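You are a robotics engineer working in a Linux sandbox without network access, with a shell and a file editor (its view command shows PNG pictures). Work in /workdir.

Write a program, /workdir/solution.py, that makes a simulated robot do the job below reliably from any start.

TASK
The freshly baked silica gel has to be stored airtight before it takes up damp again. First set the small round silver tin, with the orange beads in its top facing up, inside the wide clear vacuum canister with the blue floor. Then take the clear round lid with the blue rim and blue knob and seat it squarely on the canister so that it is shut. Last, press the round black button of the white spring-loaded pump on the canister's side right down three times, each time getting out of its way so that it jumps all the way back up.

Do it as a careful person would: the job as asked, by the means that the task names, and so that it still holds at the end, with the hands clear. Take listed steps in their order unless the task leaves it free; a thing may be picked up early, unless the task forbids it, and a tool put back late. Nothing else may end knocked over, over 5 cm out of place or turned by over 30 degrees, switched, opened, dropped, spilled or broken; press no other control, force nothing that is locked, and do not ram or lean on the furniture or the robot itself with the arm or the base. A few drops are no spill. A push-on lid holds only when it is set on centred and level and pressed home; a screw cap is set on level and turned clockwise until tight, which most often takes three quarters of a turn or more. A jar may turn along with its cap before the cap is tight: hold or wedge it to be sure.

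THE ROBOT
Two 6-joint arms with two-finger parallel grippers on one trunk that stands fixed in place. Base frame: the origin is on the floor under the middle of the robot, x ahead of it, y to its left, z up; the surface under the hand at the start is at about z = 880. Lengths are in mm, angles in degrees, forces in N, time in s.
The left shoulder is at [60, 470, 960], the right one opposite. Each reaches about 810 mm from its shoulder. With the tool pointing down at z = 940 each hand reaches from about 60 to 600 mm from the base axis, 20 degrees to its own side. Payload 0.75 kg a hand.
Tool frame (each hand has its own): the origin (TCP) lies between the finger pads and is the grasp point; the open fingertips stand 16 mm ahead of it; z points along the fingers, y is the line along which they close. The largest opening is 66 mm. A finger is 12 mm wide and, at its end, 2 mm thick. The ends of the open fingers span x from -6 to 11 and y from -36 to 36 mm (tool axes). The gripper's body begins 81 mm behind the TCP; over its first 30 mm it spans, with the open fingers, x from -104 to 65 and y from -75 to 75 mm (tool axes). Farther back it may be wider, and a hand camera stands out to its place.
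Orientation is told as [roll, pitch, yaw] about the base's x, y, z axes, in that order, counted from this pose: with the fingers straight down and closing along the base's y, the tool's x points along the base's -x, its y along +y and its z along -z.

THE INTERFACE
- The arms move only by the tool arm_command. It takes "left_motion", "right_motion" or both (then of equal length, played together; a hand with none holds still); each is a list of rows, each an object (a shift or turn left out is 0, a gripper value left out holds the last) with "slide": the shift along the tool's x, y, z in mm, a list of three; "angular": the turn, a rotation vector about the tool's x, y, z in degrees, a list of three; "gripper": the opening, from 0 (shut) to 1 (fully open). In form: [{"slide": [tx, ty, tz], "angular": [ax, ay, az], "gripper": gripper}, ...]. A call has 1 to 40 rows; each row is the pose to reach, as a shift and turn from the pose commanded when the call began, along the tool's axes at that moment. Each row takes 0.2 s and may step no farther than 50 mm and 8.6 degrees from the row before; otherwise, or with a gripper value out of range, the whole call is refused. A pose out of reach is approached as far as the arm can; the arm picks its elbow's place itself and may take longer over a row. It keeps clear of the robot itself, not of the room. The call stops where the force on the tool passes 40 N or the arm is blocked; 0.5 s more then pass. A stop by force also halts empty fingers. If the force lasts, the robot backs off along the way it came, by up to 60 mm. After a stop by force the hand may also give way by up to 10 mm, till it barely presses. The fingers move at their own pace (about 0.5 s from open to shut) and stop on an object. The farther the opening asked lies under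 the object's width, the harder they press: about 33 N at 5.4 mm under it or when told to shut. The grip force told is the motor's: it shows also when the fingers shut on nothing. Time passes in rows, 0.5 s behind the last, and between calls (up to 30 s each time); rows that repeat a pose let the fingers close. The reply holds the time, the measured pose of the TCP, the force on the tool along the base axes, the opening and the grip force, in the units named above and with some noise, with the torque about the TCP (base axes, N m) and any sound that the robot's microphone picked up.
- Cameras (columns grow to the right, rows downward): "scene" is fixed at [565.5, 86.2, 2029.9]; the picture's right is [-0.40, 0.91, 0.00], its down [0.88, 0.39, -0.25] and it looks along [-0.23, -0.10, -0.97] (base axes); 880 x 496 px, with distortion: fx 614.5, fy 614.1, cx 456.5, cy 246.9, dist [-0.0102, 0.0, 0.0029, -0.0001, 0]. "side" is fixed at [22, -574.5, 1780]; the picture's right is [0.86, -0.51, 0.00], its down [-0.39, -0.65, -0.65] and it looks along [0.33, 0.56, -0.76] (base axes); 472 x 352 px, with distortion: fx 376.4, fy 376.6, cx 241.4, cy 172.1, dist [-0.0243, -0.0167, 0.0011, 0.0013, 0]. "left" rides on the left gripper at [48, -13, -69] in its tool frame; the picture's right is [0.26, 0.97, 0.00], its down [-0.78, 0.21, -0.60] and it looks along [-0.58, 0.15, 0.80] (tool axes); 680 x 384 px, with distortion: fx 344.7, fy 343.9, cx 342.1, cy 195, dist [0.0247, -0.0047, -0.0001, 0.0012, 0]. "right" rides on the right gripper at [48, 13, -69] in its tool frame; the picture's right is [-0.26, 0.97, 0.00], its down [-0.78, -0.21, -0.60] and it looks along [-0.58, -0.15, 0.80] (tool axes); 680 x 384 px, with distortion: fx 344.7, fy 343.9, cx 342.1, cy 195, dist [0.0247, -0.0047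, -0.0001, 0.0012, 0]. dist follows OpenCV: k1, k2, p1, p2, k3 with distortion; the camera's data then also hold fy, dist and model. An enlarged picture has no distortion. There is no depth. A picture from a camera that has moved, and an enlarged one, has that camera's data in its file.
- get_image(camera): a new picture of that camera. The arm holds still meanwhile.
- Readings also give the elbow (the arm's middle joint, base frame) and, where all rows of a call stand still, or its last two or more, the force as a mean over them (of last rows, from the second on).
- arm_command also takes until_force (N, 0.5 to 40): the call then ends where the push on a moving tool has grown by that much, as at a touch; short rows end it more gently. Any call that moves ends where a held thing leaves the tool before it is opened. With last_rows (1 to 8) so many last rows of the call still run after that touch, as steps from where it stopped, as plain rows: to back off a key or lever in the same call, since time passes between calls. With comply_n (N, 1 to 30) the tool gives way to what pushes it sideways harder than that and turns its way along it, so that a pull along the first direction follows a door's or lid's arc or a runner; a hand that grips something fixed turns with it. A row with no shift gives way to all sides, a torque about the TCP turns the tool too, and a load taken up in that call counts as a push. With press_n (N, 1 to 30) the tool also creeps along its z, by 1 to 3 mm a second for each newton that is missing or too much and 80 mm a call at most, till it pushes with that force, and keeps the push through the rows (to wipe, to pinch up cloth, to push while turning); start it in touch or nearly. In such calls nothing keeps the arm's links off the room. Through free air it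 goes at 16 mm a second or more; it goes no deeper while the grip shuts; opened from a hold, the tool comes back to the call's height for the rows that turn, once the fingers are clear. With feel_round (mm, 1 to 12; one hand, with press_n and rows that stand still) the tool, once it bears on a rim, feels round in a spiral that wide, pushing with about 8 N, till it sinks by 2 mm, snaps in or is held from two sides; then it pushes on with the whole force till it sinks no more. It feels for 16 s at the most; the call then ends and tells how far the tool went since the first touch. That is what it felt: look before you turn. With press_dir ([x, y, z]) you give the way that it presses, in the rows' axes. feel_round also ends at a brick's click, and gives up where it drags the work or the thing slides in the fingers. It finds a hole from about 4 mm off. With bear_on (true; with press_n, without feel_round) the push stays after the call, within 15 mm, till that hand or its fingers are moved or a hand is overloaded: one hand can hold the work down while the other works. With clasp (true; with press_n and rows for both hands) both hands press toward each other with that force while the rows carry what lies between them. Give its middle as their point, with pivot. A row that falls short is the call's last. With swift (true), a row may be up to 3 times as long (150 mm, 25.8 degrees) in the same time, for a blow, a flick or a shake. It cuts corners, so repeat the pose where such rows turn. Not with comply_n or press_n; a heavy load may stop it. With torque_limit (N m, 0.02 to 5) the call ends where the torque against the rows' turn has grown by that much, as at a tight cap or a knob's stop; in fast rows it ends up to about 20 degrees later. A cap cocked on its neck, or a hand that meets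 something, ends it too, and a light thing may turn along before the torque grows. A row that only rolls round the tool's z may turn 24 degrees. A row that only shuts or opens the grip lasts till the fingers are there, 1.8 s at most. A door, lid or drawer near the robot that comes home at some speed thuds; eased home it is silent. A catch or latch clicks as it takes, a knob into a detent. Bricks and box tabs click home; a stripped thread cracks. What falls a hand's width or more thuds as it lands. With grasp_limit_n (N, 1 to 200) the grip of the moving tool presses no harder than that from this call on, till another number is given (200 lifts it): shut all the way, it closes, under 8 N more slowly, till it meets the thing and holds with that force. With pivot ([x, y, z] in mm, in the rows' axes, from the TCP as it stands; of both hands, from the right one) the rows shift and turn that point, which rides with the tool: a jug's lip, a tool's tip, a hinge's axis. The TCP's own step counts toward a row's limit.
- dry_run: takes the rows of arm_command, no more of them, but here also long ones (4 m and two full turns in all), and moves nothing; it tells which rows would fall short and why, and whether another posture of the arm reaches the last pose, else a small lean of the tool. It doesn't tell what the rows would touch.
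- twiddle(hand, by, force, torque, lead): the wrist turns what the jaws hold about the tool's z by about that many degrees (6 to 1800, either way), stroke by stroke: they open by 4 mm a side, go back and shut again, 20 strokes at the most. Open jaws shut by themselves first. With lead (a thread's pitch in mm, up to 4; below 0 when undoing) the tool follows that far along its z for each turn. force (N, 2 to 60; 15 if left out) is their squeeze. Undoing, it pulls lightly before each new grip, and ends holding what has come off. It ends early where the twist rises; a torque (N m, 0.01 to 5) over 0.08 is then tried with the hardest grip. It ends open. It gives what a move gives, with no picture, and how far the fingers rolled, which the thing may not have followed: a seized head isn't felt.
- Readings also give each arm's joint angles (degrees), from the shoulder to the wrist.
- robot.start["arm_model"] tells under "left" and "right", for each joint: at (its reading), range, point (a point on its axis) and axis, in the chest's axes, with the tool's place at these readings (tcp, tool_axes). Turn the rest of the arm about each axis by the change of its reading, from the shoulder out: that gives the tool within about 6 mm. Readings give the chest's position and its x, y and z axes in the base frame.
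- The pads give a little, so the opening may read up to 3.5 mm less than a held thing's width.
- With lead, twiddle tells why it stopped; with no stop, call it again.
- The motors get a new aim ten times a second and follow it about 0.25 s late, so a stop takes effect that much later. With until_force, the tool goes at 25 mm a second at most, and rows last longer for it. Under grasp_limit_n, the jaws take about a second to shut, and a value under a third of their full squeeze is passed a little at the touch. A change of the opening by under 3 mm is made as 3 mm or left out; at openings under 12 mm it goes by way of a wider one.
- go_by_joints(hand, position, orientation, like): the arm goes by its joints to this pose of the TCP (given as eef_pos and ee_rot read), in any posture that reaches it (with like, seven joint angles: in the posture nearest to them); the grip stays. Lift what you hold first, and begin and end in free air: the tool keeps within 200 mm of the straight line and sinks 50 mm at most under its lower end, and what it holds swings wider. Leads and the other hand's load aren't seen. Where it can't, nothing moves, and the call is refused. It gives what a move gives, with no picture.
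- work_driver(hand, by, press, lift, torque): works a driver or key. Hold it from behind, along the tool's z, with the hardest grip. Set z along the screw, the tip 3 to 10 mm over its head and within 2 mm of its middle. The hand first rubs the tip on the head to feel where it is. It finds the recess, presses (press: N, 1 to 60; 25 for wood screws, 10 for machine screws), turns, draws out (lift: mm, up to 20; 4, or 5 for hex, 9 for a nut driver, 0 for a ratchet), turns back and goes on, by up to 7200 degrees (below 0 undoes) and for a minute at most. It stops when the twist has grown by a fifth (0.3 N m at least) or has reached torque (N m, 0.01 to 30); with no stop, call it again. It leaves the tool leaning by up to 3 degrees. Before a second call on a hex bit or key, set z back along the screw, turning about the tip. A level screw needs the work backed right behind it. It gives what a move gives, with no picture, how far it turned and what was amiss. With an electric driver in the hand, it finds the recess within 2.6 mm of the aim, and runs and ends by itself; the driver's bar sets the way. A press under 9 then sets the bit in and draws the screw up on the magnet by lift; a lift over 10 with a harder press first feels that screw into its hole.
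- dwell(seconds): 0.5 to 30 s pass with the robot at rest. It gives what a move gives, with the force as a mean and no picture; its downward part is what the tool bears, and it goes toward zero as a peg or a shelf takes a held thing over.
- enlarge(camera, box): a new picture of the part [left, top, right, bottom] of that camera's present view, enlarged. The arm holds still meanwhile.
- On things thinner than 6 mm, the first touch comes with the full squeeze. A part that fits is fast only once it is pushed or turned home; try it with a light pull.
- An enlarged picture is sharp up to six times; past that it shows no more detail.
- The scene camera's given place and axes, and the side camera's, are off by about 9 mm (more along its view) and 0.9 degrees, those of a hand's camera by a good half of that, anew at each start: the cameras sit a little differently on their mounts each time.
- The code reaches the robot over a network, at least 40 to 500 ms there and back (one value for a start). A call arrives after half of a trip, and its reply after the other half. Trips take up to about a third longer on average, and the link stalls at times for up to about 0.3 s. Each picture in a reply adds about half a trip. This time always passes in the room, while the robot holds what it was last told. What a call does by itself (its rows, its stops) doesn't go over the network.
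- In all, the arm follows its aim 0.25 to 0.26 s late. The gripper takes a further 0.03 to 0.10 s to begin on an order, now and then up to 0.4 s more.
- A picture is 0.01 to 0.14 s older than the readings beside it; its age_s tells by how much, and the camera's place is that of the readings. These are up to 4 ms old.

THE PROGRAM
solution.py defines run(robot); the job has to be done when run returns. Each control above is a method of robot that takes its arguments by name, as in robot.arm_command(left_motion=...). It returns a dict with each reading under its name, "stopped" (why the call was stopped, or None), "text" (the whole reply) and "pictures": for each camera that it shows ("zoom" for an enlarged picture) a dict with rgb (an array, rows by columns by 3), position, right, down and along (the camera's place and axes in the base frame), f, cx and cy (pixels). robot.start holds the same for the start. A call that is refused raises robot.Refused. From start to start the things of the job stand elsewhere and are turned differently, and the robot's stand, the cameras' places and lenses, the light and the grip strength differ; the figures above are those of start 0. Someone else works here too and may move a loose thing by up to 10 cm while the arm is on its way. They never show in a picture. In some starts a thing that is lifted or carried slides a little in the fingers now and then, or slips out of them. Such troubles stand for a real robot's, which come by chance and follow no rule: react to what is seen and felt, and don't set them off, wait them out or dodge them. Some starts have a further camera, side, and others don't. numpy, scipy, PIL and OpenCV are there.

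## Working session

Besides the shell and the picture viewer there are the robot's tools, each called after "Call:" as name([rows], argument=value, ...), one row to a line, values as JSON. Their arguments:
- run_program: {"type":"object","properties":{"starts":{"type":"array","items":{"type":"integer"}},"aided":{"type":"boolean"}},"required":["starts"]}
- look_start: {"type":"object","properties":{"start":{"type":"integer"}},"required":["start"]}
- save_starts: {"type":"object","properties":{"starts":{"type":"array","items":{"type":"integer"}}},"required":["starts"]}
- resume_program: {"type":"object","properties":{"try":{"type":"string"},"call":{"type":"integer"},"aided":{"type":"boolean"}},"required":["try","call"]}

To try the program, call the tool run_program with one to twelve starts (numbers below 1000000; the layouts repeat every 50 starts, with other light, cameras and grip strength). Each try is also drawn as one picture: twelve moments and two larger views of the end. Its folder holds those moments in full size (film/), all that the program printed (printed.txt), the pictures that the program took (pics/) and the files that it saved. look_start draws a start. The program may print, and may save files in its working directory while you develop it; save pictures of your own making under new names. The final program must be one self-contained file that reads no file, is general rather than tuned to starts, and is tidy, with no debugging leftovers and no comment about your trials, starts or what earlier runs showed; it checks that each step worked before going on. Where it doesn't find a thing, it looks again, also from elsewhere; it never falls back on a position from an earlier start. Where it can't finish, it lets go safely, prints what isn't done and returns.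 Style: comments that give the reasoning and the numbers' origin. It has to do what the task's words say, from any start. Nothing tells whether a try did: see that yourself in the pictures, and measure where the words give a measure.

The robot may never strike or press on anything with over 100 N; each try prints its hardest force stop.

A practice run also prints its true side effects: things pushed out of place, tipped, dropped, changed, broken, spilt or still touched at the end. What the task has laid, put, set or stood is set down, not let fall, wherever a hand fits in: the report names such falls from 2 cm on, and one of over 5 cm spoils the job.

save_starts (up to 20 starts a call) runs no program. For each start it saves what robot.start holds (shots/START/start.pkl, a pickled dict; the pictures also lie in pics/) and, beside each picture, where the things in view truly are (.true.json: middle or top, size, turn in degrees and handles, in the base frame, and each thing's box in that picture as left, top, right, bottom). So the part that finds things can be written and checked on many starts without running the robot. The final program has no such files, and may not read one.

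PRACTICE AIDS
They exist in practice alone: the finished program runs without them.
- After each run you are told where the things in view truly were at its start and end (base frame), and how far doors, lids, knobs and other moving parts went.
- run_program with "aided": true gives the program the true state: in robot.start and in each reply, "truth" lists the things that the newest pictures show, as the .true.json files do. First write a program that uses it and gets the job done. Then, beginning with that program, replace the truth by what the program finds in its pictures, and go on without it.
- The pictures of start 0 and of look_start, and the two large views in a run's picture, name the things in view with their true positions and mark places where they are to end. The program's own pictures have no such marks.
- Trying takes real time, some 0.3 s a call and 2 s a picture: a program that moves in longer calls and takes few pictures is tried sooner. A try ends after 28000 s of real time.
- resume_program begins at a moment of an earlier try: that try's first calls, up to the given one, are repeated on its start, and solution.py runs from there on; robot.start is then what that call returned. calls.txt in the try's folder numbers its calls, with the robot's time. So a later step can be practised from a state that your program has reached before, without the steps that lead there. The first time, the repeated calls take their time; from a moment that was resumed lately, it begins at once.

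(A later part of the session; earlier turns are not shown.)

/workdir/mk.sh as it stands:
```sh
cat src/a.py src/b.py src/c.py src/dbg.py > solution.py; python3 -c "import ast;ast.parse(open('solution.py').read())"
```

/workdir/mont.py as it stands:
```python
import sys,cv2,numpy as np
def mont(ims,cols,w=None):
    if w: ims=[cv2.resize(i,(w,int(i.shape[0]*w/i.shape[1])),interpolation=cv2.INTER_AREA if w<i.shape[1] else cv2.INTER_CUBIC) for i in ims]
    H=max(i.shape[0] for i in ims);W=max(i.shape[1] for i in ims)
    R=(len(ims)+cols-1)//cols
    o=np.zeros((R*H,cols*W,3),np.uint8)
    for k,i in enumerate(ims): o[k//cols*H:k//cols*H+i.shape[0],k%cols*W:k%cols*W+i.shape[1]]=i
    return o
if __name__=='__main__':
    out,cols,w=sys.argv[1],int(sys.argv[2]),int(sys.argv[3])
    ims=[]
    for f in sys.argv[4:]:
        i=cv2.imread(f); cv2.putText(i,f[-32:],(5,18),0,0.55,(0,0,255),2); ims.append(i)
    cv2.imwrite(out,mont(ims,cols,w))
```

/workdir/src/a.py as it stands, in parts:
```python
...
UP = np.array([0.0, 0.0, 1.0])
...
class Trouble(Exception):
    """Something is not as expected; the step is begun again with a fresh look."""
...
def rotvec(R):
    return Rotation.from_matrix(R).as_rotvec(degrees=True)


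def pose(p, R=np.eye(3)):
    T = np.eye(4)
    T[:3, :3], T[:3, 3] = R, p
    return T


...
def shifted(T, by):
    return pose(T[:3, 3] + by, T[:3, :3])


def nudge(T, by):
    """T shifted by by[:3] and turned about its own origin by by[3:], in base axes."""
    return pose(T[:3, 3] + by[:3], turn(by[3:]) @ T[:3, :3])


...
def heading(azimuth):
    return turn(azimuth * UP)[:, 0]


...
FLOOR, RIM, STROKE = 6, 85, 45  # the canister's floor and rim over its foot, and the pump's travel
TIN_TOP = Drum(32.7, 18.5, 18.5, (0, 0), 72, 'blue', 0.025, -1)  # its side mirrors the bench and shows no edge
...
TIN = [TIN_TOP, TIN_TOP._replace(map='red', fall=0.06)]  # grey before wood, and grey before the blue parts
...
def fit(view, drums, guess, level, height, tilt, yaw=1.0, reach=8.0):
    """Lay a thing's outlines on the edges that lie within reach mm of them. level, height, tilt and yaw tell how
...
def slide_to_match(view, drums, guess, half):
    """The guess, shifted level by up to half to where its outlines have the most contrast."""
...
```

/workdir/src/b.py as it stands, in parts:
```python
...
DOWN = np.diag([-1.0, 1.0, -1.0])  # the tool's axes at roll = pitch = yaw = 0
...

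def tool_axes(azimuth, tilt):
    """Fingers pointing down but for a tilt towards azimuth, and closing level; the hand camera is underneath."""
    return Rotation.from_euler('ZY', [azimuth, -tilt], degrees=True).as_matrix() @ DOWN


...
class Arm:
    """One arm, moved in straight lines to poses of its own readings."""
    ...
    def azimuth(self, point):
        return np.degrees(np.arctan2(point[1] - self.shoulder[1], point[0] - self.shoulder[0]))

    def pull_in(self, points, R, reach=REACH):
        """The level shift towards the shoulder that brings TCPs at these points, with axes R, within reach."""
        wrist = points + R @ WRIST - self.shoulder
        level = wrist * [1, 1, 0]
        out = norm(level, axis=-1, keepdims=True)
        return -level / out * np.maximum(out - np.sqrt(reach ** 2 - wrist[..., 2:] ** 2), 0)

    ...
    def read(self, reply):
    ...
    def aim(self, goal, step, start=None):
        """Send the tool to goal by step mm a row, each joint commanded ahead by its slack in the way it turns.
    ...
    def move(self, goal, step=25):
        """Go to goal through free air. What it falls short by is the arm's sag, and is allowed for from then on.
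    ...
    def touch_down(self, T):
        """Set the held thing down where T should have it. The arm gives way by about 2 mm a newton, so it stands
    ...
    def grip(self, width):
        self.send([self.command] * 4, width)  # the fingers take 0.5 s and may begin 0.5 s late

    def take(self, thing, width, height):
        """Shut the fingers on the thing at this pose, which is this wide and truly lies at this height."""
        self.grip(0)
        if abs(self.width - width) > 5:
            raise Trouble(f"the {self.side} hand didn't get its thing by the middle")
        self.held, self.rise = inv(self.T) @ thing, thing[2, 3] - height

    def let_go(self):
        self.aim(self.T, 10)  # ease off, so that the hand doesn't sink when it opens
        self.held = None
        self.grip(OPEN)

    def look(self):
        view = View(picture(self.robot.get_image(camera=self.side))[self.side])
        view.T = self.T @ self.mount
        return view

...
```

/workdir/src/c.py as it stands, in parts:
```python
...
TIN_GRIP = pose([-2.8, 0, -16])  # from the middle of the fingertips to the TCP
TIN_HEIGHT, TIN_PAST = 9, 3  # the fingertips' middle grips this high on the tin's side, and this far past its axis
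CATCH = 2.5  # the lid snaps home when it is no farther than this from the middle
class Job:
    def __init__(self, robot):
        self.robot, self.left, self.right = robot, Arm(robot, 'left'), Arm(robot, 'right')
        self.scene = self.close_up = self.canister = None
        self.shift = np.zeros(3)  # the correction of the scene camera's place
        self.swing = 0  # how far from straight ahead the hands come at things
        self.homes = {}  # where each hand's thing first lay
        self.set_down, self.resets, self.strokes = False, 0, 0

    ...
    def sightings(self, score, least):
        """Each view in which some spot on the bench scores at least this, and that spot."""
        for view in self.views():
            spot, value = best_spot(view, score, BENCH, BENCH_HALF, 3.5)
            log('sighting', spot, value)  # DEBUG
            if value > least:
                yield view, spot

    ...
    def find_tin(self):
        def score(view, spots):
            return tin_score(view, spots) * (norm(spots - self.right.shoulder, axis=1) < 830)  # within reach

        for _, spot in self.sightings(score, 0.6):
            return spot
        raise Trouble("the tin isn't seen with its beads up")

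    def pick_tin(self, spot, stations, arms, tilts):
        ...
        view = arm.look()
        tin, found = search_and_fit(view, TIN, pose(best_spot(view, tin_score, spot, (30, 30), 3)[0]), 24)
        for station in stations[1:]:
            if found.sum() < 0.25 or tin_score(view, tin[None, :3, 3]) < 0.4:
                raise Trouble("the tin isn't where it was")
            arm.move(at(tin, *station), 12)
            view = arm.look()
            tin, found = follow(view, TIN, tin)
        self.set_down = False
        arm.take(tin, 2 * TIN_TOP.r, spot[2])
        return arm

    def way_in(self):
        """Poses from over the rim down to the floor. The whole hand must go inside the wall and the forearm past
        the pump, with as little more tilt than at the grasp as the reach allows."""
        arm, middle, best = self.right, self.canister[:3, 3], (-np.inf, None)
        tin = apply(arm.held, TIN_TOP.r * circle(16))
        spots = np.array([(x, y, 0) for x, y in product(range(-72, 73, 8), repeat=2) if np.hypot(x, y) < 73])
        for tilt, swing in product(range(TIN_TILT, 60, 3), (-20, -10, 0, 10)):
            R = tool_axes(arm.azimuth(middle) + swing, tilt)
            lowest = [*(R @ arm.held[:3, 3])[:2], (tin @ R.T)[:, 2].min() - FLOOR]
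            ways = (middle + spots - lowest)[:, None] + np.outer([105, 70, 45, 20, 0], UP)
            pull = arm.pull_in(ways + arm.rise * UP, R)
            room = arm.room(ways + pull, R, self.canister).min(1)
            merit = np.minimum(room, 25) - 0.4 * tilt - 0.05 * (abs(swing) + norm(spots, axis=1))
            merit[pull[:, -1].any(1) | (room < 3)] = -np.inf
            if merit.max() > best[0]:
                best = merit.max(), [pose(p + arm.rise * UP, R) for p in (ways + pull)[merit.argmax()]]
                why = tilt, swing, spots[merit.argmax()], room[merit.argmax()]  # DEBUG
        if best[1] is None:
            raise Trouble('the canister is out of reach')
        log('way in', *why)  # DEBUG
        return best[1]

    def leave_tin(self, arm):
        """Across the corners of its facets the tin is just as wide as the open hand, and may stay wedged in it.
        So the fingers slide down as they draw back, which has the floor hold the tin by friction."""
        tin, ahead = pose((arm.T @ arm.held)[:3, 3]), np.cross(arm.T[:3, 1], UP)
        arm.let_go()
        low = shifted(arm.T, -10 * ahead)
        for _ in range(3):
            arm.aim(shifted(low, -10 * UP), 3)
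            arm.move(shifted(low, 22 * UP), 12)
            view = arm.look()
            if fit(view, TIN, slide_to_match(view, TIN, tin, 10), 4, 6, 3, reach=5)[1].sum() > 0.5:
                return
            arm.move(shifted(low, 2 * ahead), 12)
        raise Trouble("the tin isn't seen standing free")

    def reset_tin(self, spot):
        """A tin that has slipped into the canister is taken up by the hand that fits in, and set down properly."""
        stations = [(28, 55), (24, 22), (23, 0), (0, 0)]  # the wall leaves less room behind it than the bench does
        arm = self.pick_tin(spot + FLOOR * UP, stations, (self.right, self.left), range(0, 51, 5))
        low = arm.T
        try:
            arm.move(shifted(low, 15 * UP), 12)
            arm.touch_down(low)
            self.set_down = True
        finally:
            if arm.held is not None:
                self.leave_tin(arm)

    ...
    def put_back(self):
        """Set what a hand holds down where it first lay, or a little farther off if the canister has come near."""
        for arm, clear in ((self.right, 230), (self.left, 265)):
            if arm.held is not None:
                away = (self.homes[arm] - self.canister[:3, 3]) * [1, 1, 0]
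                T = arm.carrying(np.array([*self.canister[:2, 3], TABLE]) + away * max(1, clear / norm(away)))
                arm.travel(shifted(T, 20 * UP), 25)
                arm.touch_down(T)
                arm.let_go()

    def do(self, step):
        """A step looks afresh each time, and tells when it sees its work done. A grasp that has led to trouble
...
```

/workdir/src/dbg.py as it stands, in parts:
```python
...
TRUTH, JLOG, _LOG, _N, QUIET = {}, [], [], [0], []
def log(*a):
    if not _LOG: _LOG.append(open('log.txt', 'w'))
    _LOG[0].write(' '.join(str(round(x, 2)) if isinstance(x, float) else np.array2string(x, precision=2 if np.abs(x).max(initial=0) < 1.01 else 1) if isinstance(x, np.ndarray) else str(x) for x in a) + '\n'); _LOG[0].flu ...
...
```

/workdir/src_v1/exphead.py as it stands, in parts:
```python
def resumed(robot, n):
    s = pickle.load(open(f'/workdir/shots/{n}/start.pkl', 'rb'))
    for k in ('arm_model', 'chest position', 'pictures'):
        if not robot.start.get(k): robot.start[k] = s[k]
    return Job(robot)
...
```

```bash
cd /workdir && grep -l "sighting.* 0\.\(60\|78\)" runs/02[0158]_start*/log.txt; grep -n -B3 -A6 "sighting.* 0\.60" runs/021_start3/log.txt | cut -c1-170 | head -40; python3 mont.py v/m.png 2 600 runs/030_start25/pics/076_left.png runs/030_start25/pics/064_scene.png runs/030_start25/pics/068_right.png runs/030_start25/pics/066_side.png
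```

```text
runs/020_start19/log.txt
runs/021_start3/log.txt
runs/021_start33/log.txt
62-sighting [546.  -90.5 880. ] 0.97411025
63-  fit15 pump S [490.1  59.1 880. ] [ 0.   -0.   -0.33] [1. 1.] true [490.0, 60.0, 886.0]
64-  fit16 can S [489.7  58.8 880.1] [-0.22  0.21 -0.25] [0.81 0.48 1.   1.  ] true [490.0, 60.0, 886.0]
65:sighting [612.5 508.  880. ] 0.6037328
66-swing 0.0 20.0
67-  r [ 373   85 1085] err [-0.9  4.4 -3.7] [-2.1  0.3  0.4] sag [1 4 4] F [ -8 -12  -4] w 66.0  
68-  r [ 391  116 1008] err [ 3.6 -1.   0.5] [-0.   0.2 -0.4] sag [2 0 8] F [2 4 6] w 66.0  
69-  fit17 tin H [605.6 535.3 881.5] [ 0.57 -0.58  0.  ] [0.31 0.14] true [401.0, 123.0, 982.0] 0
70-TROUBLE the right hand can't reach [574. 481. 958.]
71-  r [ 376   83 1085] err [ 0.6  0.9 -2.1] [ 0.   0.1 -0. ] sag [-1  1  7] F [ 2  4 -8] w 66.0  
--
73-sighting [546.  -90.5 880. ] 0.97429246
74-  fit18 pump S [490.1  59.2 880.1] [ 0.   -0.   -0.32] [1. 1.] true [490.0, 60.0, 886.0]
75-  fit19 can S [489.7  58.9 880.1] [-0.2   0.23 -0.26] [0.81 0.52 1.   1.  ] true [490.0, 60.0, 886.0]
76:sighting [619.5 441.5 880. ] 0.6003041
77-swing 0.0 20.0
78-  r [ 393   73 1085] err [ 1.3  2.8 -2.9] [-2.1  0.2  0. ] sag [2 3 4] F [ -7 -14  -5] w 66.0  HEARD thud
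79-  r [ 412  104 1008] err [ 1.  -0.5 -0.8] [-0.   0.1 -0.1] sag [1 0 7] F [-2 -1  4] w 66.0  
80-  fit20 tin H [600.3 459.1 881.9] [-1.2 -0.3 -0. ] [0.28 0.18] true [335.0, -276.0, 891.0] 0
81-TROUBLE the right hand can't reach [568. 408. 961.]
82-  r [ 394   72 1085] err [ 1.3 -0.5  2.2] [ 0.3 -0.2 -0.1] sag [0 0 8] F [ 1  1 -8] w 66.0  
```

View /workdir/v/m.png

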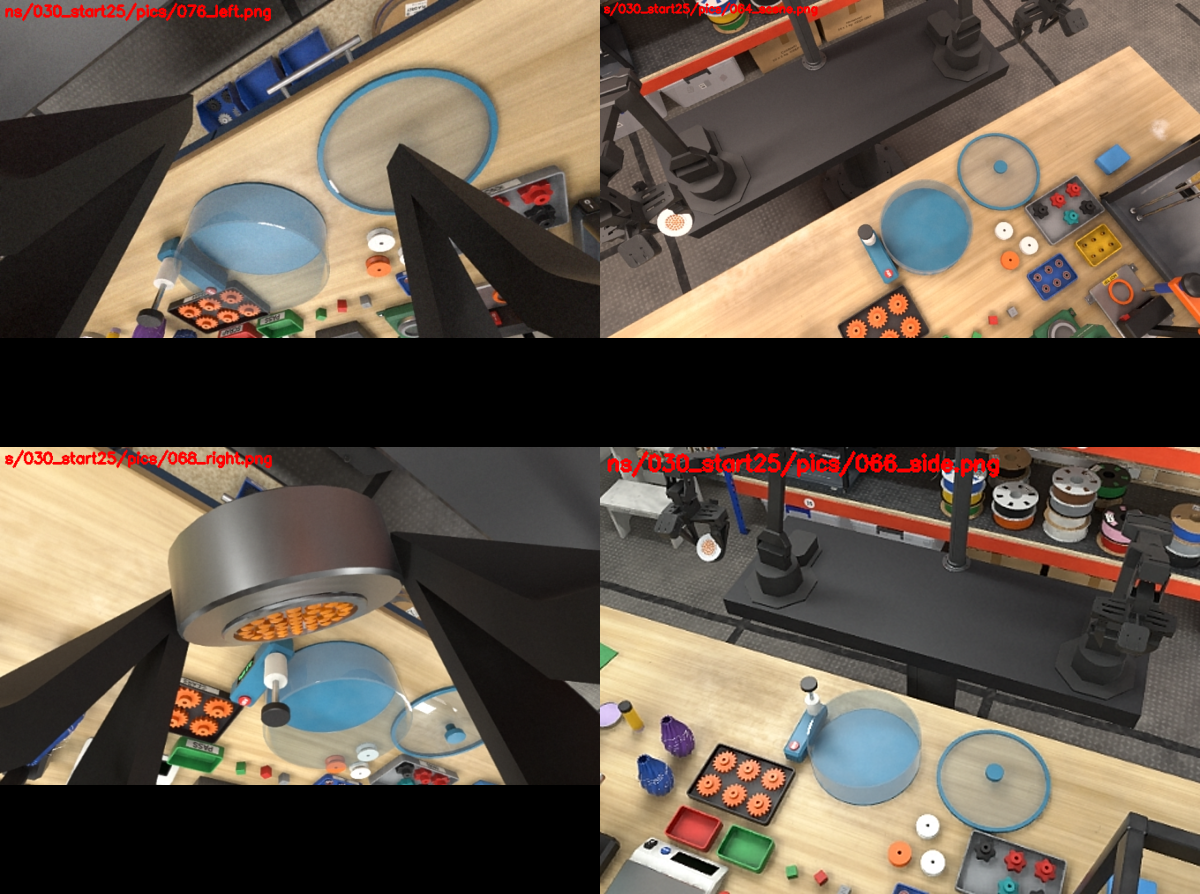

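```bash
cd /workdir && mkdir -p old/src_v3 && cp src/*.py old/src_v3/ && python3 - <<'E'
import re
c=open('src/c.py').read(); b=open('src/b.py').read()
def rep(s,a,n):
    assert s.count(a)==1,(s.count(a),a)
    return s.replace(a,n)
b=rep(b,'''def tool_axes(azimuth, tilt):
    """Fingers pointing down but for a tilt towards azimuth, and closing level; the hand camera is underneath."""
    return Rotation.from_euler('ZY', [azimuth, -tilt], degrees=True).as_matrix() @ DOWN''',
'''def tool_axes(azimuth, tilt, roll=0):
    """Fingers pointing down but for a tilt towards azimuth, with the hand camera underneath, and closing level but
    for a roll about that direction."""
    return Rotation.from_euler('ZXY', [azimuth, roll, -tilt], degrees=True).as_matrix() @ DOWN''')
c=rep(c,"TIN_HEIGHT, TIN_PAST = 9, 3 ","TIN_HEIGHT, TIN_PAST = 11, 2 ")
c=rep(c,'''        self.homes = {}''','''        self.roll = 0  # what the hand's roll reads when it truly holds the tin level
        self.homes = {}''')
c=rep(c,'''        for _, spot in self.sightings(score, 0.6):
            return spot
''','''        for least in (0.85, 0.6):  # an orange gear behind the clear wall can score 0.8, so a sure view comes first
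            for _, spot in self.sightings(score, least):
                return spot
''')
c=rep(c,'''        self.set_down = False
        arm.take(tin''','''        self.set_down, self.roll = False, rotvec(tin[:3, :3]) @ heading(azimuth)
        arm.take(tin''')
c=rep(c,'''            R = tool_axes(arm.azimuth(middle) + swing, tilt)
            lowest = [*(R @ arm.held[:3, 3])[:2], (tin @ R.T)[:, 2].min() - FLOOR]
''','''            R, read = (tool_axes(arm.azimuth(middle) + swing, tilt, roll) for roll in (0, self.roll))
            lowest = [*(R @ arm.held[:3, 3])[:2], (tin @ R.T)[:, 2].min() - FLOOR]
''')
c=rep(c,"pull = arm.pull_in(ways + arm.rise * UP, R)","pull = arm.pull_in(ways + arm.rise * UP, read)")
c=rep(c,"[pose(p + arm.rise * UP, R) for p in","[pose(p + arm.rise * UP, read) for p in")
c=rep(c,"        log('way in', *why)  # DEBUG","        log('way in', *why, 'roll', self.roll)  # DEBUG")
old=c[c.index("    def leave_tin"):c.index("    def reset_tin")]
c=rep(c,old,'''    def leave_tin(self, arm):
        """The tin is just as wide as the open hand, and jams in it like a drawer if the floor cants it at all. So
        the fingers slide down as they draw back, which has the floor hold it by friction. If it still comes along,
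        it is gripped straight again and set down with the hand rolled a little."""
        first, ahead = arm.T, np.cross(arm.T[:3, 1], UP)
        for roll in (3, -3, 0):
            down, tin = arm.T, pose((arm.T @ arm.held)[:3, 3])
            arm.let_go()
            arm.aim(shifted(down, -9 * ahead - 10 * UP), 3)
            arm.move(shifted(down, -9 * ahead + 22 * UP), 12)
            view = arm.look()
            if fit(view, TIN, slide_to_match(view, TIN, tin, 10), 4, 6, 3, reach=5)[1].sum() > 0.5:
                return
            log('WEDGED')  # DEBUG
            arm.move(shifted(down, -2 * ahead), 12)
            arm.take(tin, 2 * TIN_TOP.r, tin[2, 3] - arm.rise)
            arm.move(nudge(first, np.r_[12 * UP, roll * ahead]), 12)
            arm.touch_down(nudge(first, np.r_[0 * UP, roll * ahead]))
        raise Trouble("the tin isn't seen standing free")

''')
c=rep(c,'''                arm.touch_down(T)
                arm.let_go()

    def do''','''                arm.touch_down(T)
                leave(arm)

    def do''')
c=rep(c,"for arm, clear in ((self.right, 230), (self.left, 265)):","for arm, clear, leave in ((self.right, 230, self.leave_tin), (self.left, 265, Arm.let_go)):")
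open('src/c.py','w').write(c); open('src/b.py','w').write(b)
E
sh mk.sh; grep -n "leave_tin\|arm.held" src/c.py
```

```text
42:            if arm.held is None:
155:        tin = apply(arm.held, TIN_TOP.r * circle(16))
159:            lowest = [*(R @ arm.held[:3, 3])[:2], (tin @ R.T)[:, 2].min() - FLOOR]
173:    def leave_tin(self, arm):
179:            down, tin = arm.T, pose((arm.T @ arm.held)[:3, 3])
203:            if arm.held is not None:
204:                self.leave_tin(arm)
211:        if arm.held is None:
231:            self.leave_tin(arm)
315:        self.survey(arm.held is not None)
316:        if arm.held is None:
378:        for arm, clear, leave in ((self.right, 230, self.leave_tin), (self.left, 265, Arm.let_go)):
379:            if arm.held is not None:
```

```bash
cd /workdir && python3 - <<'E'
c=open('src/c.py').read()
old=c[c.index("    def leave_tin"):c.index("    def reset_tin")]
c=c.replace(old,'''    def leave_tin(self, arm):
        """The tin is just as wide as the open hand, and jams in it like a drawer if the floor cants it at all. So
        the fingers slide down as they draw back, which has the floor hold it by friction. Shutting them above it
        tells if it has come along; that also straightens it, to be set down again with the hand rolled a little."""
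        first, held, ahead = arm.T, arm.held, np.cross(arm.T[:3, 1], UP)
        for roll in (3, -3, 0):
            back = shifted(arm.T, -9 * ahead)
            arm.let_go()
            arm.aim(shifted(back, -10 * UP), 3)
            arm.move(shifted(back, 24 * UP), 12)
            arm.grip(0)
            if arm.width < 20:
                return
            log('WEDGED')  # DEBUG
            arm.held = held
            arm.touch_down(nudge(first, np.r_[0 * UP, roll * ahead]))
        raise Trouble("the tin doesn't come free")

''')
open('src/c.py','w').write(c)
E
cat > e1.py <<'E'
def run(robot):
    job = resumed(robot, 25)
    arm = job.right
    arm.held = np.eye(4)
    arm.touch_down(shifted(arm.T, -23 * UP))
    job.leave_tin(arm)
    arm.look(); log('END', TRUTH['silica gel tin'])
E
cat src/a.py src/b.py src/c.py src/dbg.py src/exphead.py e1.py > solution.py
```

```text
(no output)
```

Call:
resume_program(try="runs/030_start25", call=31, aided=true)

```text
start 25: the program ran to its end; ended at 73 s after 22 calls; force stops 0; side effects: none; picture: runs/034_start25/film.png
truly, at the start (base frame, mm): silica gel tin middle [438.0, -249.0, 891.0], turned 134.0 degrees; vacuum canister inside top [540.0, 10.0, 886.0], turned 0.0 degrees; canister lid middle [500.0, 300.0, 898.0], turned 90.0 degrees; vacuum canister middle [540.0, -13.0, 922.0], turned 0.0 degrees; vacuum pump middle [490.0, -140.0, 1014.0], slid to -0.0 (shut 0.0, open 45.0); air valve middle [595.0, -140.0, 922.0], slid to -0.0 (shut 0.0, open 2.0)
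truly, at the end (base frame, mm): silica gel tin middle [586.0, 32.0, 897.0], turned 144.0 degrees; canister lid middle [500.0, 300.0, 898.0], turned 90.0 degrees; vacuum canister middle [541.0, -12.0, 922.0], turned 0.0 degrees; vacuum pump middle [491.0, -139.0, 1014.0], slid to -0.0 (shut 0.0, open 45.0); air valve middle [596.0, -139.0, 922.0], slid to -0.0 (shut 0.0, open 2.0); belt pulley middle [660.0, 200.0, 889.0], turned -79.0 degrees; printed gear middle [673.0, -158.0, 893.0], turned 162.0 degrees; belt pulley middle [735.0, 165.0, 889.0], turned 174.0 degrees; printed gear middle [738.0, -159.0, 893.0], turned 28.0 degrees; printed gear middle [673.0, -220.0, 893.0], turned 75.0 degrees; test cube middle [835.0, 35.0, 890.0], turned 151.0 degrees; belt pulley middle [730.0, 235.0, 889.0], turned -147.0 degrees; assembly bench drawer two middle [535.0, 234.0, 764.0], slid to 0.0 (shut 0.0, open 380.0); test cube middle [845.0, -25.0, 890.0], turned 34.0 degrees; parts tray middle [705.0, -220.0, 889.0], turned -90.0 degrees; test cube middle [845.0, 90.0, 890.0], turned 88.0 degrees
truly, parts that move: vacuum pump slides from 0 (shut) to 45 (open) mm: -0 at the start, -0 to -0 on the way, -0 at the end; air valve slides from 0 (shut) to 2 (open) mm: -0 at the start, -0 to -0 on the way, -0 at the end; assembly bench drawer two slides from 0 (shut) to 380 (open) mm: 0 at the start, 0 to 0 on the way, 0 at the end
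```

```bash
cd /workdir && cat runs/034_start25/log.txt | cut -c1-190
```

```text
  r [566  29 902] err [4.7 5.  9.4] [ 0.9 -1.8  0.8] sag [0 0 0] F [15 17 17] w 64.3  
  r [566  29 892] err [ 6.4  6.7 19.1] [ 1.3 -2.6  1. ] sag [0 0 0] F [14 14 21] w 64.3  
  r [572  36 911] err [ 3.6  3.2 -0.3] [ 0.1 -0.8  0.3] sag [0 0 0] F [-13 -14   8] w 64.3  
  r [572  36 911] err [ 3.2  3.8 -3.5] [ 0.2 -0.7  0.4] sag [0 0 0] F [4 6 8] w 66.0  
  r [565  31 901] err [1.3 5.2 2.5] [ 0.6 -1.2  0.6] sag [0 0 0] F [22 24  2] w 66.0  
  r [565  31 935] err [ -0.3   1.5 -17.5] [-0.4  0.7  0.3] sag [0 0 0] F [ -2  -1 -10] w 66.0  
  r [565  31 935] err [  0.7   1.5 -13.4] [-0.4  0.5  0.2] sag [ 0 -2 18] F [ 2  2 -7] w 64.9  
WEDGED
  r [572  36 897] err [2.4 1.3 7.4] [ 0.1 -0.5 -0.2] sag [ 0 -2 18] F [-17 -17   1] w 64.9  
  r [572  36 887] err [ 4.   3.1 17.3] [ 0.8 -1.6  0. ] sag [ 0 -2 18] F [12 13 13] w 64.9  
  r [576  39 905] err [ 1.3 -0.1  0. ] [-0.3 -0.1 -0.4] sag [ 0 -2 18] F [-25 -26  -1] w 64.9  
  r [576  39 905] err [1.3 0.1 0.1] [-0.2  0.  -0.3] sag [ 0 -2 18] F [-13 -14   1] w 66.0  
  r [569  34 895] err [ 2.7  2.2 10. ] [ 0.2 -1.   0.1] sag [ 0 -2 18] F [24 26  0] w 66.0  
  r [569  34 929] err [0.9 1.2 1.7] [ 0.2 -0.2 -0.3] sag [ 0 -2 18] F [ 4  4 -8] w 66.0  
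  r [569  34 929] err [1.4 1.3 3.6] [ 0.3 -0.4 -0.3] sag [-1 -3 16] F [-1 -1 -3] w 64.9  
WEDGED
  r [572  36 897] err [0.3 0.1 9.7] [ 0.6 -0.2 -0.3] sag [-1 -3 16] F [-21 -25   2] w 64.9  
  r [572  36 887] err [ 1.6  2.1 19.2] [ 1.3 -0.9  0. ] sag [-1 -3 16] F [-13 -15   8] w 64.9  
  r [574  38 907] err [-1.6  1.   0.5] [-0.1  0.2  0.1] sag [-1 -3 16] F [5 7 5] w 64.9  
  r [574  38 907] err [-1.3  0.9  0.3] [-0.2  0.1  0.3] sag [-1 -3 16] F [ -9 -12   1] w 66.0  
  r [567  33 897] err [0.1 0.8 6.4] [-0.  -0.4  0.1] sag [-1 -3 16] F [25 27 -1] w 66.0  
  r [567  33 931] err [ 0.4 -0.5  1.2] [-0.1  0.   0.1] sag [-1 -3 16] F [ 0  1 -9] w 66.0  
  r [567  33 931] err [ 0.8 -0.7  6.3] [ 0.  -0.2  0.1] sag [-1 -2 15] F [-2 -3 -8] w 0.0  
END {'name': 'silica gel tin', 'centre': [586.0, 32.0, 897.0], 'size': [66.0, 66.0, 22.0], 'yaw': 144.0, 'tilt': 0, 'foot_top_z': [886.0, 908.0]}
```

```bash
cd /workdir && sh mk.sh && cat > s.sh <<'E'
for d in runs/$1_start*; do echo "== $d"; grep -E "TROUBLE|END|WEDGED|stroke|stopped|way in|HEARD" $d/log.txt | sed -E 's/^ +([lr]) \[.*\] F/\1 F/' | cut -c1-130 | grep -v "HEARD snap\|HEARD click" | awk '/^stroke/{s=s" "$2; next} {print} END{print "strokes" s}'; done
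E
```

```text
(no output)
```

Call:
run_program(starts=[25,34], aided=true)

```text
start 25: the program ran to its end; ended at 305 s after 216 calls; force stops 2, the hardest at 42 N; side effects: none; picture: runs/035_start25/film.png
truly, at the start (base frame, mm): silica gel tin middle [438.0, -249.0, 891.0], turned 134.0 degrees; vacuum canister inside top [540.0, 10.0, 886.0], turned 0.0 degrees; canister lid middle [500.0, 300.0, 898.0], turned 90.0 degrees; vacuum canister middle [540.0, -13.0, 922.0], turned 0.0 degrees; vacuum pump middle [490.0, -140.0, 1014.0], slid to -0.0 (shut 0.0, open 45.0); air valve middle [595.0, -140.0, 922.0], slid to -0.0 (shut 0.0, open 2.0)
truly, at the end (base frame, mm): silica gel tin middle [566.0, 23.0, 897.0], turned 152.0 degrees; vacuum canister inside top [541.0, 10.0, 886.0], turned -2.0 degrees; canister lid middle [541.0, 10.0, 984.0], turned 60.0 degrees; vacuum canister middle [540.0, -13.0, 922.0], turned -2.0 degrees; vacuum pump middle [486.0, -138.0, 1014.0], slid to -0.0 (shut 0.0, open 45.0); glue dauber middle [660.0, -530.0, 928.0], turned -90.0 degrees; spiral vase middle [670.0, -400.0, 940.0], turned -43.0 degrees
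truly, parts that move: vacuum pump slides from 0 (shut) to 45 (open) mm: -0 at the start, -0 to 45 on the way, -0 at the end; air valve slides from 0 (shut) to 2 (open) mm: -0 at the start, -0 to -0 on the way, -0 at the end; assembly bench drawer three slides from 0 (shut) to 380 (open) mm: 0 at the start, 0 to 0 on the way, 0 at the end; assembly bench drawer two slides from 0 (shut) to 380 (open) mm: 0 at the start, 0 to 0 on the way, 0 at the end; printer twenty-one power switch turns from -9 (shut) to 9 (open) degrees: 9 at the start, 9 to 9 on the way, 9 at the end
what the left hand held has slipped out; looking again
the canister has been moved; looking again
the canister has been moved; looking again
the canister has been moved; looking again
the canister has been moved; looking again
what the left hand held has slipped out; looking again

start 34: the program ran to its end; ended at 183 s after 123 calls; force stops 2, the hardest at 40 N; side effects: none; picture: runs/035_start34/film.png
truly, at the start (base frame, mm): silica gel tin middle [372.0, -220.0, 891.0], turned -140.0 degrees; vacuum canister inside top [490.0, 60.0, 886.0], turned 0.0 degrees; canister lid middle [450.0, 350.0, 898.0], turned 90.0 degrees; vacuum canister middle [490.0, 37.0, 922.0], turned 0.0 degrees; vacuum pump middle [440.0, -90.0, 1014.0], slid to -0.0 (shut 0.0, open 45.0); air valve middle [545.0, -90.0, 922.0], slid to -0.0 (shut 0.0, open 2.0); belt pulley middle [610.0, 250.0, 889.0], turned -79.0 degrees
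truly, at the end (base frame, mm): silica gel tin middle [555.0, 86.0, 897.0], turned -145.0 degrees; vacuum canister inside top [492.0, 58.0, 886.0], turned -1.0 degrees; canister lid middle [492.0, 58.0, 984.0], turned 61.0 degrees; vacuum canister middle [491.0, 35.0, 922.0], turned -1.0 degrees; vacuum pump middle [439.0, -91.0, 1014.0], slid to -0.0 (shut 0.0, open 45.0); glue dauber middle [610.0, -480.0, 928.0], turned -90.0 degrees; spiral vase middle [620.0, -350.0, 940.0], turned -43.0 degrees; filament spool middle [710.0, -499.0, 1169.0], turned -180.0 degrees; glue tin middle [610.0, -570.0, 885.0], turned 90.0 degrees; star knob middle [618.0, 502.0, 897.0], turned 68.0 degrees; star knob middle [620.0, 441.0, 897.0], turned 36.0 degrees; star knob middle [619.0, 377.0, 897.0], turned 31.0 degrees
truly, parts that move: vacuum pump slides from 0 (shut) to 45 (open) mm: -0 at the start, -0 to 45 on the way, -0 at the end; air valve slides from 0 (shut) to 2 (open) mm: -0 at the start, -0 to -0 on the way, -0 at the end; assembly bench drawer three slides from 0 (shut) to 380 (open) mm: 0 at the start, 0 to 0 on the way, 0 at the end; assembly bench drawer two slides from 0 (shut) to 380 (open) mm: 0 at the start, 0 to 0 on the way, 0 at the end
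```

```bash
cd /workdir && sh s.sh 035
```

```text
== runs/035_start25
way in 35 0 [16 16  0] 19.34 roll -3.29
l F [-3  1 -2] w 0.0 stopped in row 6 (left hand): the held thing left the tool; the comman 
TROUBLE what the left hand held has slipped out
TROUBLE the canister has been moved
l F [-19  16 -13] w 39.1 stopped in row 3 (left hand): the force on the tool passed its limit a 
TROUBLE the canister has been moved
TROUBLE the canister has been moved
l F [-22  18 -13] w 38.8 stopped in row 3 (left hand): the force on the tool passed its limit a 
TROUBLE the canister has been moved
l F [ 7 -4  5] w 0.0 stopped in row 6 (left hand): the held thing left the tool; the comman 
TROUBLE what the left hand held has slipped out
END [566.0, 23.0, 897.0] 0 [541.0, 10.0, 886.0] [541.0, 10.0, 984.0] 0
strokes 43.54 42.81 38.84
== runs/035_start34
way in 53 -20 [56 32  0] 23.49 roll -2.59
r F [-17 -27  -9] w 54.0 stopped in row 1 (right hand): the force on the tool passed its limit  
r F [-21 -30 -10] w 54.0 stopped in row 3 (right hand): the force on the tool passed its limit  
END [555.0, 86.0, 897.0] 0 [492.0, 58.0, 886.0] [492.0, 58.0, 984.0] 0
strokes 43.55 42.81 43.21
```

```bash
cd /workdir; sed -n '/seat_lid/,/= pump/p' runs/035_start25/log.txt | cut -c1-175 | grep -v "^  [lr] \[ *2[89]. " | head -150
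```

```text
===== seat_lid
  fit12 pump S [542.7  14.5 879.8] [-0.04  0.29 -0.25] [0.97 1.  ] true [540.0, 10.0, 886.0]
sighting [504.  301.5 880. ] 1.0
  fit13 lid S [504.2 304.4 881.1] [-0.09  0.17  0.  ] [0.89 1.   0.86] true [500.0, 300.0, 898.0] 0
off seat [-39.9 289.7 -83.7]
lid tilt 40
  l [ 410  339 1085] err [-1.1 -0.2 -4.9] [ 0.4  0.4 -0.1] sag [0 0 0] F [1 1 7] w 66.0  
  l [ 410  339 1031] err [0.  0.7 0.8] [ 0.4  0.2 -0.1] sag [1 0 5] F [2 0 7] w 66.0  
left mount [ 3.2  1.  -0.7 -0.4 -0.5  0. ] 0.94
  fit14 lid H [497.4 304.6 876.5] [ 0.97  0.86 -0.01] [0.47 0.53 0.86] true [500.0, 300.0, 898.0] 0
  fit15 lid H [497.4 304.6 876.6] [ 0.98  0.87 -0.01] [0.46 0.53 0.86] true [500.0, 300.0, 898.0] 0
  l [455 319 967] err [ 0.5 -1.2  0.1] [-0.3 -0.1  0.2] sag [1 0 4] F [ 2 -1  7] w 66.0  
  fit16 lid H [498.  302.4 876.8] [ 0.75  0.88 -0.01] [0.31 0.42 0.94] true [500.0, 300.0, 898.0] 0
  l [474 311 937] err [ 0.6  1.1 -1. ] [-0.   0.1  0.1] sag [1 1 4] F [-13   4   1] w 66.0  
  fit17 lid H [497.8 301.6 877.3] [ 0.78  0.9  -0.01] [0.25 0.36 0.72] true [500.0, 300.0, 898.0] 0
  l [497 302 912] err [-0.1 -0.7 -0.2] [ 0.3  0.2 -0.1] sag [0 0 5] F [-12   6   2] w 66.0  
  fit18 lid H [499.4 301.2 877.3] [ 0.96  0.66 -0.01] [0.08 0.1  0.64] true [500.0, 300.0, 898.0] 0
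  l [497 302 912] err [ 1.3 -1.4  0.4] [ 0.1 -0.2  0.3] sag [0 0 5] F [-9  4  2] w 39.1  
  l [ 498  300 1085] err [ -0.5  -2.  -62.3] [-0.1  0.1 -0.3] sag [0 0 5] F [-3  1 -2] w 0.0 stopped in row 6 (left hand): the held thing left the tool; the comman 
TROUBLE what the left hand held has slipped out
  l [ 497  298 1023] err [ 0.4 -0.4  0.2] [-0.1 -0.2  0.1] sag [0 0 5] F [ 5 -3  4] w 66.0  
  l [ 498  298 1085] err [0.  0.8 0.7] [-0.3 -0.5 -0.1] sag [0 0 5] F [  0  -2 -10] w 66.0  
  fit19 pump S [542.7  14.5 879.8] [-0.04  0.29 -0.25] [1. 1.] true [540.0, 10.0, 886.0]
sighting [504. 298. 880.] 1.0
  fit20 lid S [503.5 301.9 881.1] [-0.09  0.17  0.  ] [0.92 1.   0.75] true [499.0, 297.0, 898.0] 0
off seat [-40.5 287.2 -83.7]
lid tilt 40
  l [ 410  337 1085] err [ 3.1 -3.6 -2.1] [0.7 1.  0.1] sag [ 3 -3  2] F [-4  3  1] w 66.0  
  l [ 410  337 1031] err [-0.1  0.5  3.1] [-0.2 -0.6 -0.1] sag [0 0 4] F [14 -5  5] w 66.0  
  fit21 lid H [496.7 302.1 876. ] [ 0.93  0.92 -0.08] [0.45 0.5  0.86] true [499.0, 297.0, 898.0] 0
  fit22 lid H [496.7 302.1 876. ] [ 0.94  0.91 -0.07] [0.45 0.5  0.86] true [499.0, 297.0, 898.0] 0
  l [454 317 966] err [ 0.7 -0.6 -0.5] [0.2 0.  0.1] sag [0 0 1] F [2 0 7] w 66.0  
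  fit23 lid H [497.5 300.1 876.6] [ 0.81  0.93 -0.07] [0.33 0.43 0.92] true [499.0, 297.0, 898.0] 0
  l [473 309 936] err [-1.   0.1  0.1] [ 0.  -0.1 -0.1] sag [-1  1  1] F [-12   5   2] w 66.0  
  fit24 lid H [497.2 299.3 877.1] [ 0.81  0.93 -0.07] [0.25 0.37 0.75] true [499.0, 297.0, 898.0] 0
  l [496 300 911] err [ 0.9  0.8 -0.1] [0.1 0.  0.1] sag [0 0 1] F [-13   5   3] w 66.0  
  fit25 lid H [498.5 299.  877.4] [ 0.61  0.38 -0.08] [0.11 0.09 0.64] true [499.0, 297.0, 898.0] 0
  l [496 300 911] err [ 1.1 -0.   0.1] [-0.1 -0.  -0.2] sag [-1  0  1] F [-11   4   1] w 39.1  
  l [ 497  300 1085] err [-1.8  1.1 -7.5] [0.3 0.9 0. ] sag [-1  0  1] F [  1  -1 -11] w 39.1  
  l [ 550   40 1081] err [ 1.9 -3.9 -4.8] [ 0.9  0.1 -0.4] sag [ 1 -1  9] F [-26  23 -15] w 39.1  
bare 8 86
TROUBLE the canister has been moved
  l [ 428  450 1087] err [ 116.2 -388.2  -29.9] [  1.3   2.1 -37.8] sag [-1  2 14] F [-19  16 -13] w 39.1 stopped in row 3 (left hand): the force on the tool passed its limit 
  l [ 428  450 1087] err [ 1.2 -1.   6.7] [-2.4 -0.2 -0.2] sag [-1  2 14] F [15 -2  2] w 39.1  
sighting [ 598.5 -136.   880. ] 0.9839842
  fit26 can S [542.9  14.3 880.1] [-0.09  0.32 -0.27] [0.88 0.55 1.   1.  ] true [540.0, 10.0, 886.0]
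  l [ 550   40 1082] err [-2.2 -3.2 -6.1] [ 1.7  0.  -0.1] sag [-2  3  7] F [-26  22 -16] w 39.1  
bare 8 86
TROUBLE the canister has been moved
  l [ 503  305 1085] err [ 0.3 -0.1  5.9] [-0.8  0.4 -0. ] sag [ 0  7 13] F [17 -7  4] w 39.1  
  l [503 305 932] err [-1.1  0.  -0.3] [-0.4 -0.4  0.1] sag [0 7 7] F [2 1 6] w 39.1  
  l [503 305 898] err [ 4.  -2.2 16. ] [-0.4 -1.7  0.1] sag [1 7 7] F [-8  2 17] w 39.1  
  l [506 303 914] err [ 0.5 -0.2 -0.1] [ 0.1 -0.1  0.3] sag [1 7 7] F [-4  4  3] w 39.1  
  l [506 303 914] err [ 1.   0.4 -0.1] [ 0.2 -0.2  0.3] sag [1 7 7] F [-2  2 -1] w 66.0  
  l [ 508  303 1085] err [ 2.2 -2.1  1.5] [-0.  -0.1  0.1] sag [1 7 7] F [ 1  1 -9] w 66.0  
  fit27 pump S [542.7  14.4 880.1] [-0.09  0.31 -0.2 ] [1. 1.] true [540.0, 10.0, 886.0]
sighting [514.5 301.5 880. ] 1.0
  fit28 lid S [514.  305.4 881. ] [-0.08  0.18  0.  ] [0.87 1.   0.81] true [510.0, 301.0, 898.0] 0
off seat [-29.7 290.9 -83.8]
lid tilt 40
  l [ 432  363 1085] err [-2.1 -3.7 -1.3] [ 0.7  0.8 -0. ] sag [-4  0  2] F [-12   3  -7] w 66.0  
  l [ 432  363 1031] err [0.6 0.9 0.2] [-0.3  0.3 -0.2] sag [-1  4  3] F [ 1 -2  7] w 66.0  
  fit29 lid H [506.4 303.8 876.3] [0.8 1.  0.1] [0.45 0.49 0.89] true [510.0, 301.0, 898.0] 0
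  fit30 lid H [506.4 303.8 876.3] [0.7 1.  0.1] [0.46 0.49 0.89] true [510.0, 301.0, 898.0] 0
  l [470 329 967] err [-0.4 -1.2 -0.1] [-0.2 -0.3  0.1] sag [-2  3  3] F [2 1 7] w 66.0  
  fit31 lid H [506.4 300.4 877.4] [0.27 0.92 0.07] [0.36 0.42 0.89] true [510.0, 301.0, 898.0] 0
  l [485 316 937] err [-1.  -0.4 -0.5] [0.3 0.2 0.1] sag [-2  5  3] F [-13   3   2] w 66.0  
  fit32 lid H [506.6 300.3 878. ] [0.2 1.  0.1] [0.3  0.35 0.78] true [510.0, 301.0, 898.0] 0
  l [506 301 912] err [ 1.3 -0.8 -0.2] [-0.1 -0.1  0.1] sag [-1  5  4] F [-13   4   3] w 66.0  
  fit33 lid H [506.5 299.5 878.4] [0.02 0.47 0.07] [0.1  0.12 0.58] true [510.0, 301.0, 898.0] 0
  l [506 301 912] err [ 1.8 -1.7  0.1] [-0.1 -0.4 -0.4] sag [-2  6  4] F [-13   2   2] w 38.8  
  l [ 507  300 1085] err [-0.3 -0.3 -5.1] [ 0.1  0.8 -0.5] sag [-2  6  4] F [  2  -1 -12] w 38.8  
  l [ 552   38 1082] err [ 0.5 -1.9 -3.3] [ 1.2 -0.2  0.2] sag [-2  6  9] F [-25  23 -15] w 38.8  
bare 8 86
TROUBLE the canister has been moved
  l [ 430  450 1087] err [ 115.8 -390.   -27.4] [  1.7   2.3 -37.2] sag [-2  8 13] F [-22  18 -13] w 38.8 stopped in row 3 (left hand): the force on the tool passed its limit 
  l [ 430  450 1087] err [0.5 7.9 3.1] [-2.2 -0.3 -0.1] sag [-2  8 13] F [15 -1  2] w 38.8  
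sighting [ 598.5 -136.   880. ] 0.98336744
  fit34 can S [542.8  14.4 879.7] [-0.04  0.29 -0.27] [0.9  0.53 1.   1.  ] true [540.0, 10.0, 886.0]
  l [ 552   38 1082] err [ 1.5 -5.4  3.4] [ 1.4 -0.2 -0.1] sag [-3  0  9] F [ 7 -6  5] w 38.8  
bare 10 86
TROUBLE the canister has been moved
  l [ 505  305 1085] err [-0.1  2.8 -2.8] [-0.7  0.7  0.2] sag [-4  5  6] F [17 -8  3] w 38.8  
  l [505 305 932] err [-4.4 -1.3  4.5] [-0.1 -0.5  0. ] sag [-4  3  9] F [2 1 6] w 38.8  
  l [505 305 898] err [ 8.1 -3.8 24.5] [-1.2 -3.5 -0.2] sag [1 4 4] F [-7  1 25] w 38.8  
  l [513 301 923] err [ 0.3 -0.2 -0.1] [-0.2 -0.  -0.2] sag [1 4 4] F [-8  1  3] w 38.8  
  l [513 301 923] err [ 0.2 -0.2 -0.2] [-0.2 -0.  -0.4] sag [1 4 4] F [-1 -1  0] w 65.6  
  l [ 513  301 1085] err [ 2.9  3.1 -1.8] [-0.2 -0.  -0.2] sag [1 4 4] F [ 1  0 -9] w 65.6  
  fit35 pump S [542.7  14.4 879.7] [-0.04  0.29 -0.24] [0.97 1.  ] true [540.0, 10.0, 886.0]
sighting [518.  301.5 880. ] 1.0
  fit36 lid S [519.6 303.8 881.1] [-0.1   0.19  0.  ] [0.88 1.   0.83] true [515.0, 299.0, 898.0] 0
off seat [-24.3 289.2 -83.6]
lid tilt 40
  l [ 426  338 1085] err [-0.7 -2.5  1.8] [ 0.6  0.6 -0.2] sag [-3 -1  3] F [-12   5  -6] w 65.6  
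  l [ 426  338 1031] err [ 1.5 -1.9 -1.2] [ 0.  -0.4  0.1] sag [-2  2  1] F [ 1 -1  8] w 65.6  
  fit37 lid H [513.1 304.  876.3] [0.99 0.81 0.03] [0.51 0.51 0.89] true [515.0, 299.0, 898.0] 0
  fit38 lid H [513.1 304.  876.3] [1.   0.83 0.03] [0.49 0.51 0.89] true [515.0, 299.0, 898.0] 0
  l [470 318 967] err [-0.4 -0.2 -1.1] [ 0.2  0.6 -0.2] sag [-4  3  2] F [1 0 8] w 65.6  
  fit39 lid H [513.7 301.7 876.5] [0.8  0.78 0.03] [0.38 0.42 0.92] true [515.0, 299.0, 898.0] 0
  l [489 310 936] err [-1.5  1.1  0.4] [0.2 0.  0.4] sag [-3  4  3] F [-13   6   1] w 65.6  
  fit40 lid H [513.5 301.3 877.4] [0.78 0.8  0.03] [0.33 0.37 0.89] true [515.0, 299.0, 898.0] 0
  l [512 302 912] err [-0.7 -0.4 -1.5] [-0.2 -0.1  0.2] sag [-2  3  3] F [-13   5   2] w 65.6  
  fit41 lid H [514.6 300.3 877.1] [0.91 0.6  0.03] [0.1  0.11 0.58] true [515.0, 299.0, 898.0] 0
  l [512 302 912] err [ 0.9 -0.7 -1. ] [-0.4 -0.3 -0.3] sag [-1  3  4] F [-9  2  3] w 38.8  
  l [ 513  301 1085] err [  2.7   0.3 -68.4] [-0.4 -0.1 -0.2] sag [-1  3  4] F [ 7 -4  5] w 0.0 stopped in row 6 (left hand): the held thing left the tool; the comman 
TROUBLE what the left hand held has slipped out
  l [ 516  301 1017] err [-0.1 -0.1 -0.2] [ 0.   0.  -0.2] sag [-1  3  4] F [1 1 2] w 66.0  
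  l [ 516  301 1085] err [-1.4  4.6  1.3] [1.  0.4 0.3] sag [-1  3  4] F [ 1  1 -8] w 66.0  
  fit42 pump S [542.7  14.4 879.7] [-0.04  0.29 -0.24] [0.97 1.  ] true [540.0, 10.0, 886.0]
sighting [521.5 305.  880. ] 1.0
  fit43 lid S [523.6 301.9 890.7] [-0.  -3.9 -0. ] [0.74 1.   0.81] true [518.0, 298.0, 908.0] 4
off seat [-20.4 287.4 -73.9]
lid tilt 40
  l [ 424  311 1085] err [ 0.6  2.1 -1.9] [ 0.9  0.8 -0.3] sag [2 0 1] F [-10   6  -4] w 66.0  
  l [ 424  311 1041] err [ 0.1 -1.1 -0.3] [-0.  -0.2 -0.1] sag [ 1 -2  3] F [ 7 -3  7] w 66.0  
  fit44 lid H [517.6 303.5 886.4] [ 1.3 -3.5 -0.2] [0.42 0.53 0.92] true [518.0, 298.0, 908.0] 4
  fit45 lid H [517.6 303.5 886.4] [ 1.3 -3.5 -0.2] [0.42 0.53 0.92] true [518.0, 298.0, 908.0] 4
  l [466 306 973] err [ 1.2 -0.4  0.9] [-0.  -0.2  0.3] sag [ 1 -1  3] F [ 2 -1  7] w 66.0  
  fit46 lid H [520.3 302.7 887.8] [ 1.2 -4.  -0.2] [0.36 0.46 0.94] true [518.0, 298.0, 908.0] 4
  l [489 304 945] err [ 1.9  0.4 -0.1] [-0.3  0.1 -0.1] sag [ 0 -1  2] F [-6  2  4] w 66.0  
  fit47 lid H [520.3 301.9 887.7] [ 1.4 -4.  -0.2] [0.27 0.33 0.81] true [518.0, 298.0, 908.0] 4
  l [516 301 922] err [-2.3  1.4 -1.2] [ 0.2  0.2 -0.2] sag [-2 -1  2] F [-14   6   3] w 66.0  
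  fit48 lid H [520.  301.  888.8] [ 1.3 -4.1 -0.2] [0.03 0.15 0.58] true [518.0, 298.0, 908.0] 4
  l [516 301 922] err [-1.5  1.  -1.1] [ 0.1  0.1 -0.2] sag [ 0 -3  3] F [-12   5   3] w 39.1  
  l [ 514  302 1085] err [ 0.4 -1.8 -6.9] [0.5 0.7 0.6] sag [ 0 -3  3] F [  2  -1 -12] w 39.1  
  l [ 550   42 1091] err [-0.4 -3.1 -4.8] [ 0.8 -0.2 -0.7] sag [ 0 -1 10] F [-24  20 -15] w 39.1  
bare 5 86
  l [ 548   37 1046] err [ 1.1  1.5 -6.1] [0.1 0.2 0.2] sag [ 0  2 15] F [ 28 -22   6] w 39.1  
bare 3 86
  l [ 542   18 1018] err [-0.7 -0.6  5.6] [ 0.  -0.3  0.2] sag [-1  1 21] F [ 4 -3  5] w 39.1  
  l [542  18 992] err [ 0.8 -0.   3.1] [-0.7 -0.7 -0.3] sag [ 0  1 16] F [ 11 -12  10] w 39.1  
  l [542  18 982] err [ 0.8 -0.  12.9] [-1.6 -1.4 -0.2] sag [ 0  1 16] F [ 15 -14  14] w 39.1  
bare 2 86
  fit49 pump S [542.8  14.4 879.7] [-0.04  0.29 -0.25] [1. 1.] true [540.0, 10.0, 886.0]
  fit50 lid S [548.9  15.6 965.9] [ 0.    0.22 -0.25] [0.68 0.75] true [545.0, 11.0, 983.0] 0
miss [5.7 1.1 1.2]
  l [ 537   17 1007] err [-0.1  3.3 -5.9] [ 0.1  0.4 -0.3] sag [ 0  1 16] F [-16  18  -9] w 39.1  
  l [537  17 981] err [ 1.7 -0.8 15.1] [-1.3 -1.3  0.1] sag [ 0 -2 21] F [ 12 -10  15] w 39.1  
bare 1 86
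  fit51 pump S [543.7  14.5 879.7] [-0.04  0.29 -0.27] [1. 1.] true [541.0, 10.0, 886.0]
  fit52 lid S [544.8  13.8 966.5] [ 0.08  0.2  -0.27] [0.68 0.75] true [541.0, 9.0, 985.0] 0
miss [ 0.6 -0.8  1.8]
  l [539  16 974] err [ 1.  -1.1 21.8] [-1.7 -1.8  0.2] sag [ 0 -2 21] F [ 9 -8 17] w 38.8  
  l [538  17 967] err [ 1.8 -1.8 29.2] [-2.4 -2.6  0.3] sag [ 0 -2 21] F [-16  15   3] w 38.8  
  l [537  18 960] err [ 2.6 -2.4 36.3] [-2.8 -3.2  0.3] sag [ 0 -2 21] F [-11  11   7] w 38.8  
  l [536  19 952] err [ 3.3 -2.9 43.6] [-3.2 -3.9  0.2] sag [ 0 -2 21] F [  9 -10  22] w 38.8  
  l [535  19 945] err [ 4.1 -3.  49.9] [-3.7 -4.4  0. ] sag [ 0 -2 21] F [-2  0 20] w 38.8  HEARD snap
  l [539  16 995] err [-0.3 -0.2  0.1] [0.1 0.1 0. ] sag [ 0 -2 21] F [-13  13  -6] w 38.8  
  l [539  16 995] err [ 0.1 -0.7  0.7] [-0.1 -0.1  0. ] sag [ 0 -2 21] F [10 -9  6] w 66.0  
  l [ 514   39 1036] err [ 1.7 -0.4  8.1] [-0.7 -0.6  0.3] sag [ 0 -2 21] F [ 20 -17   4] w 66.0  
```

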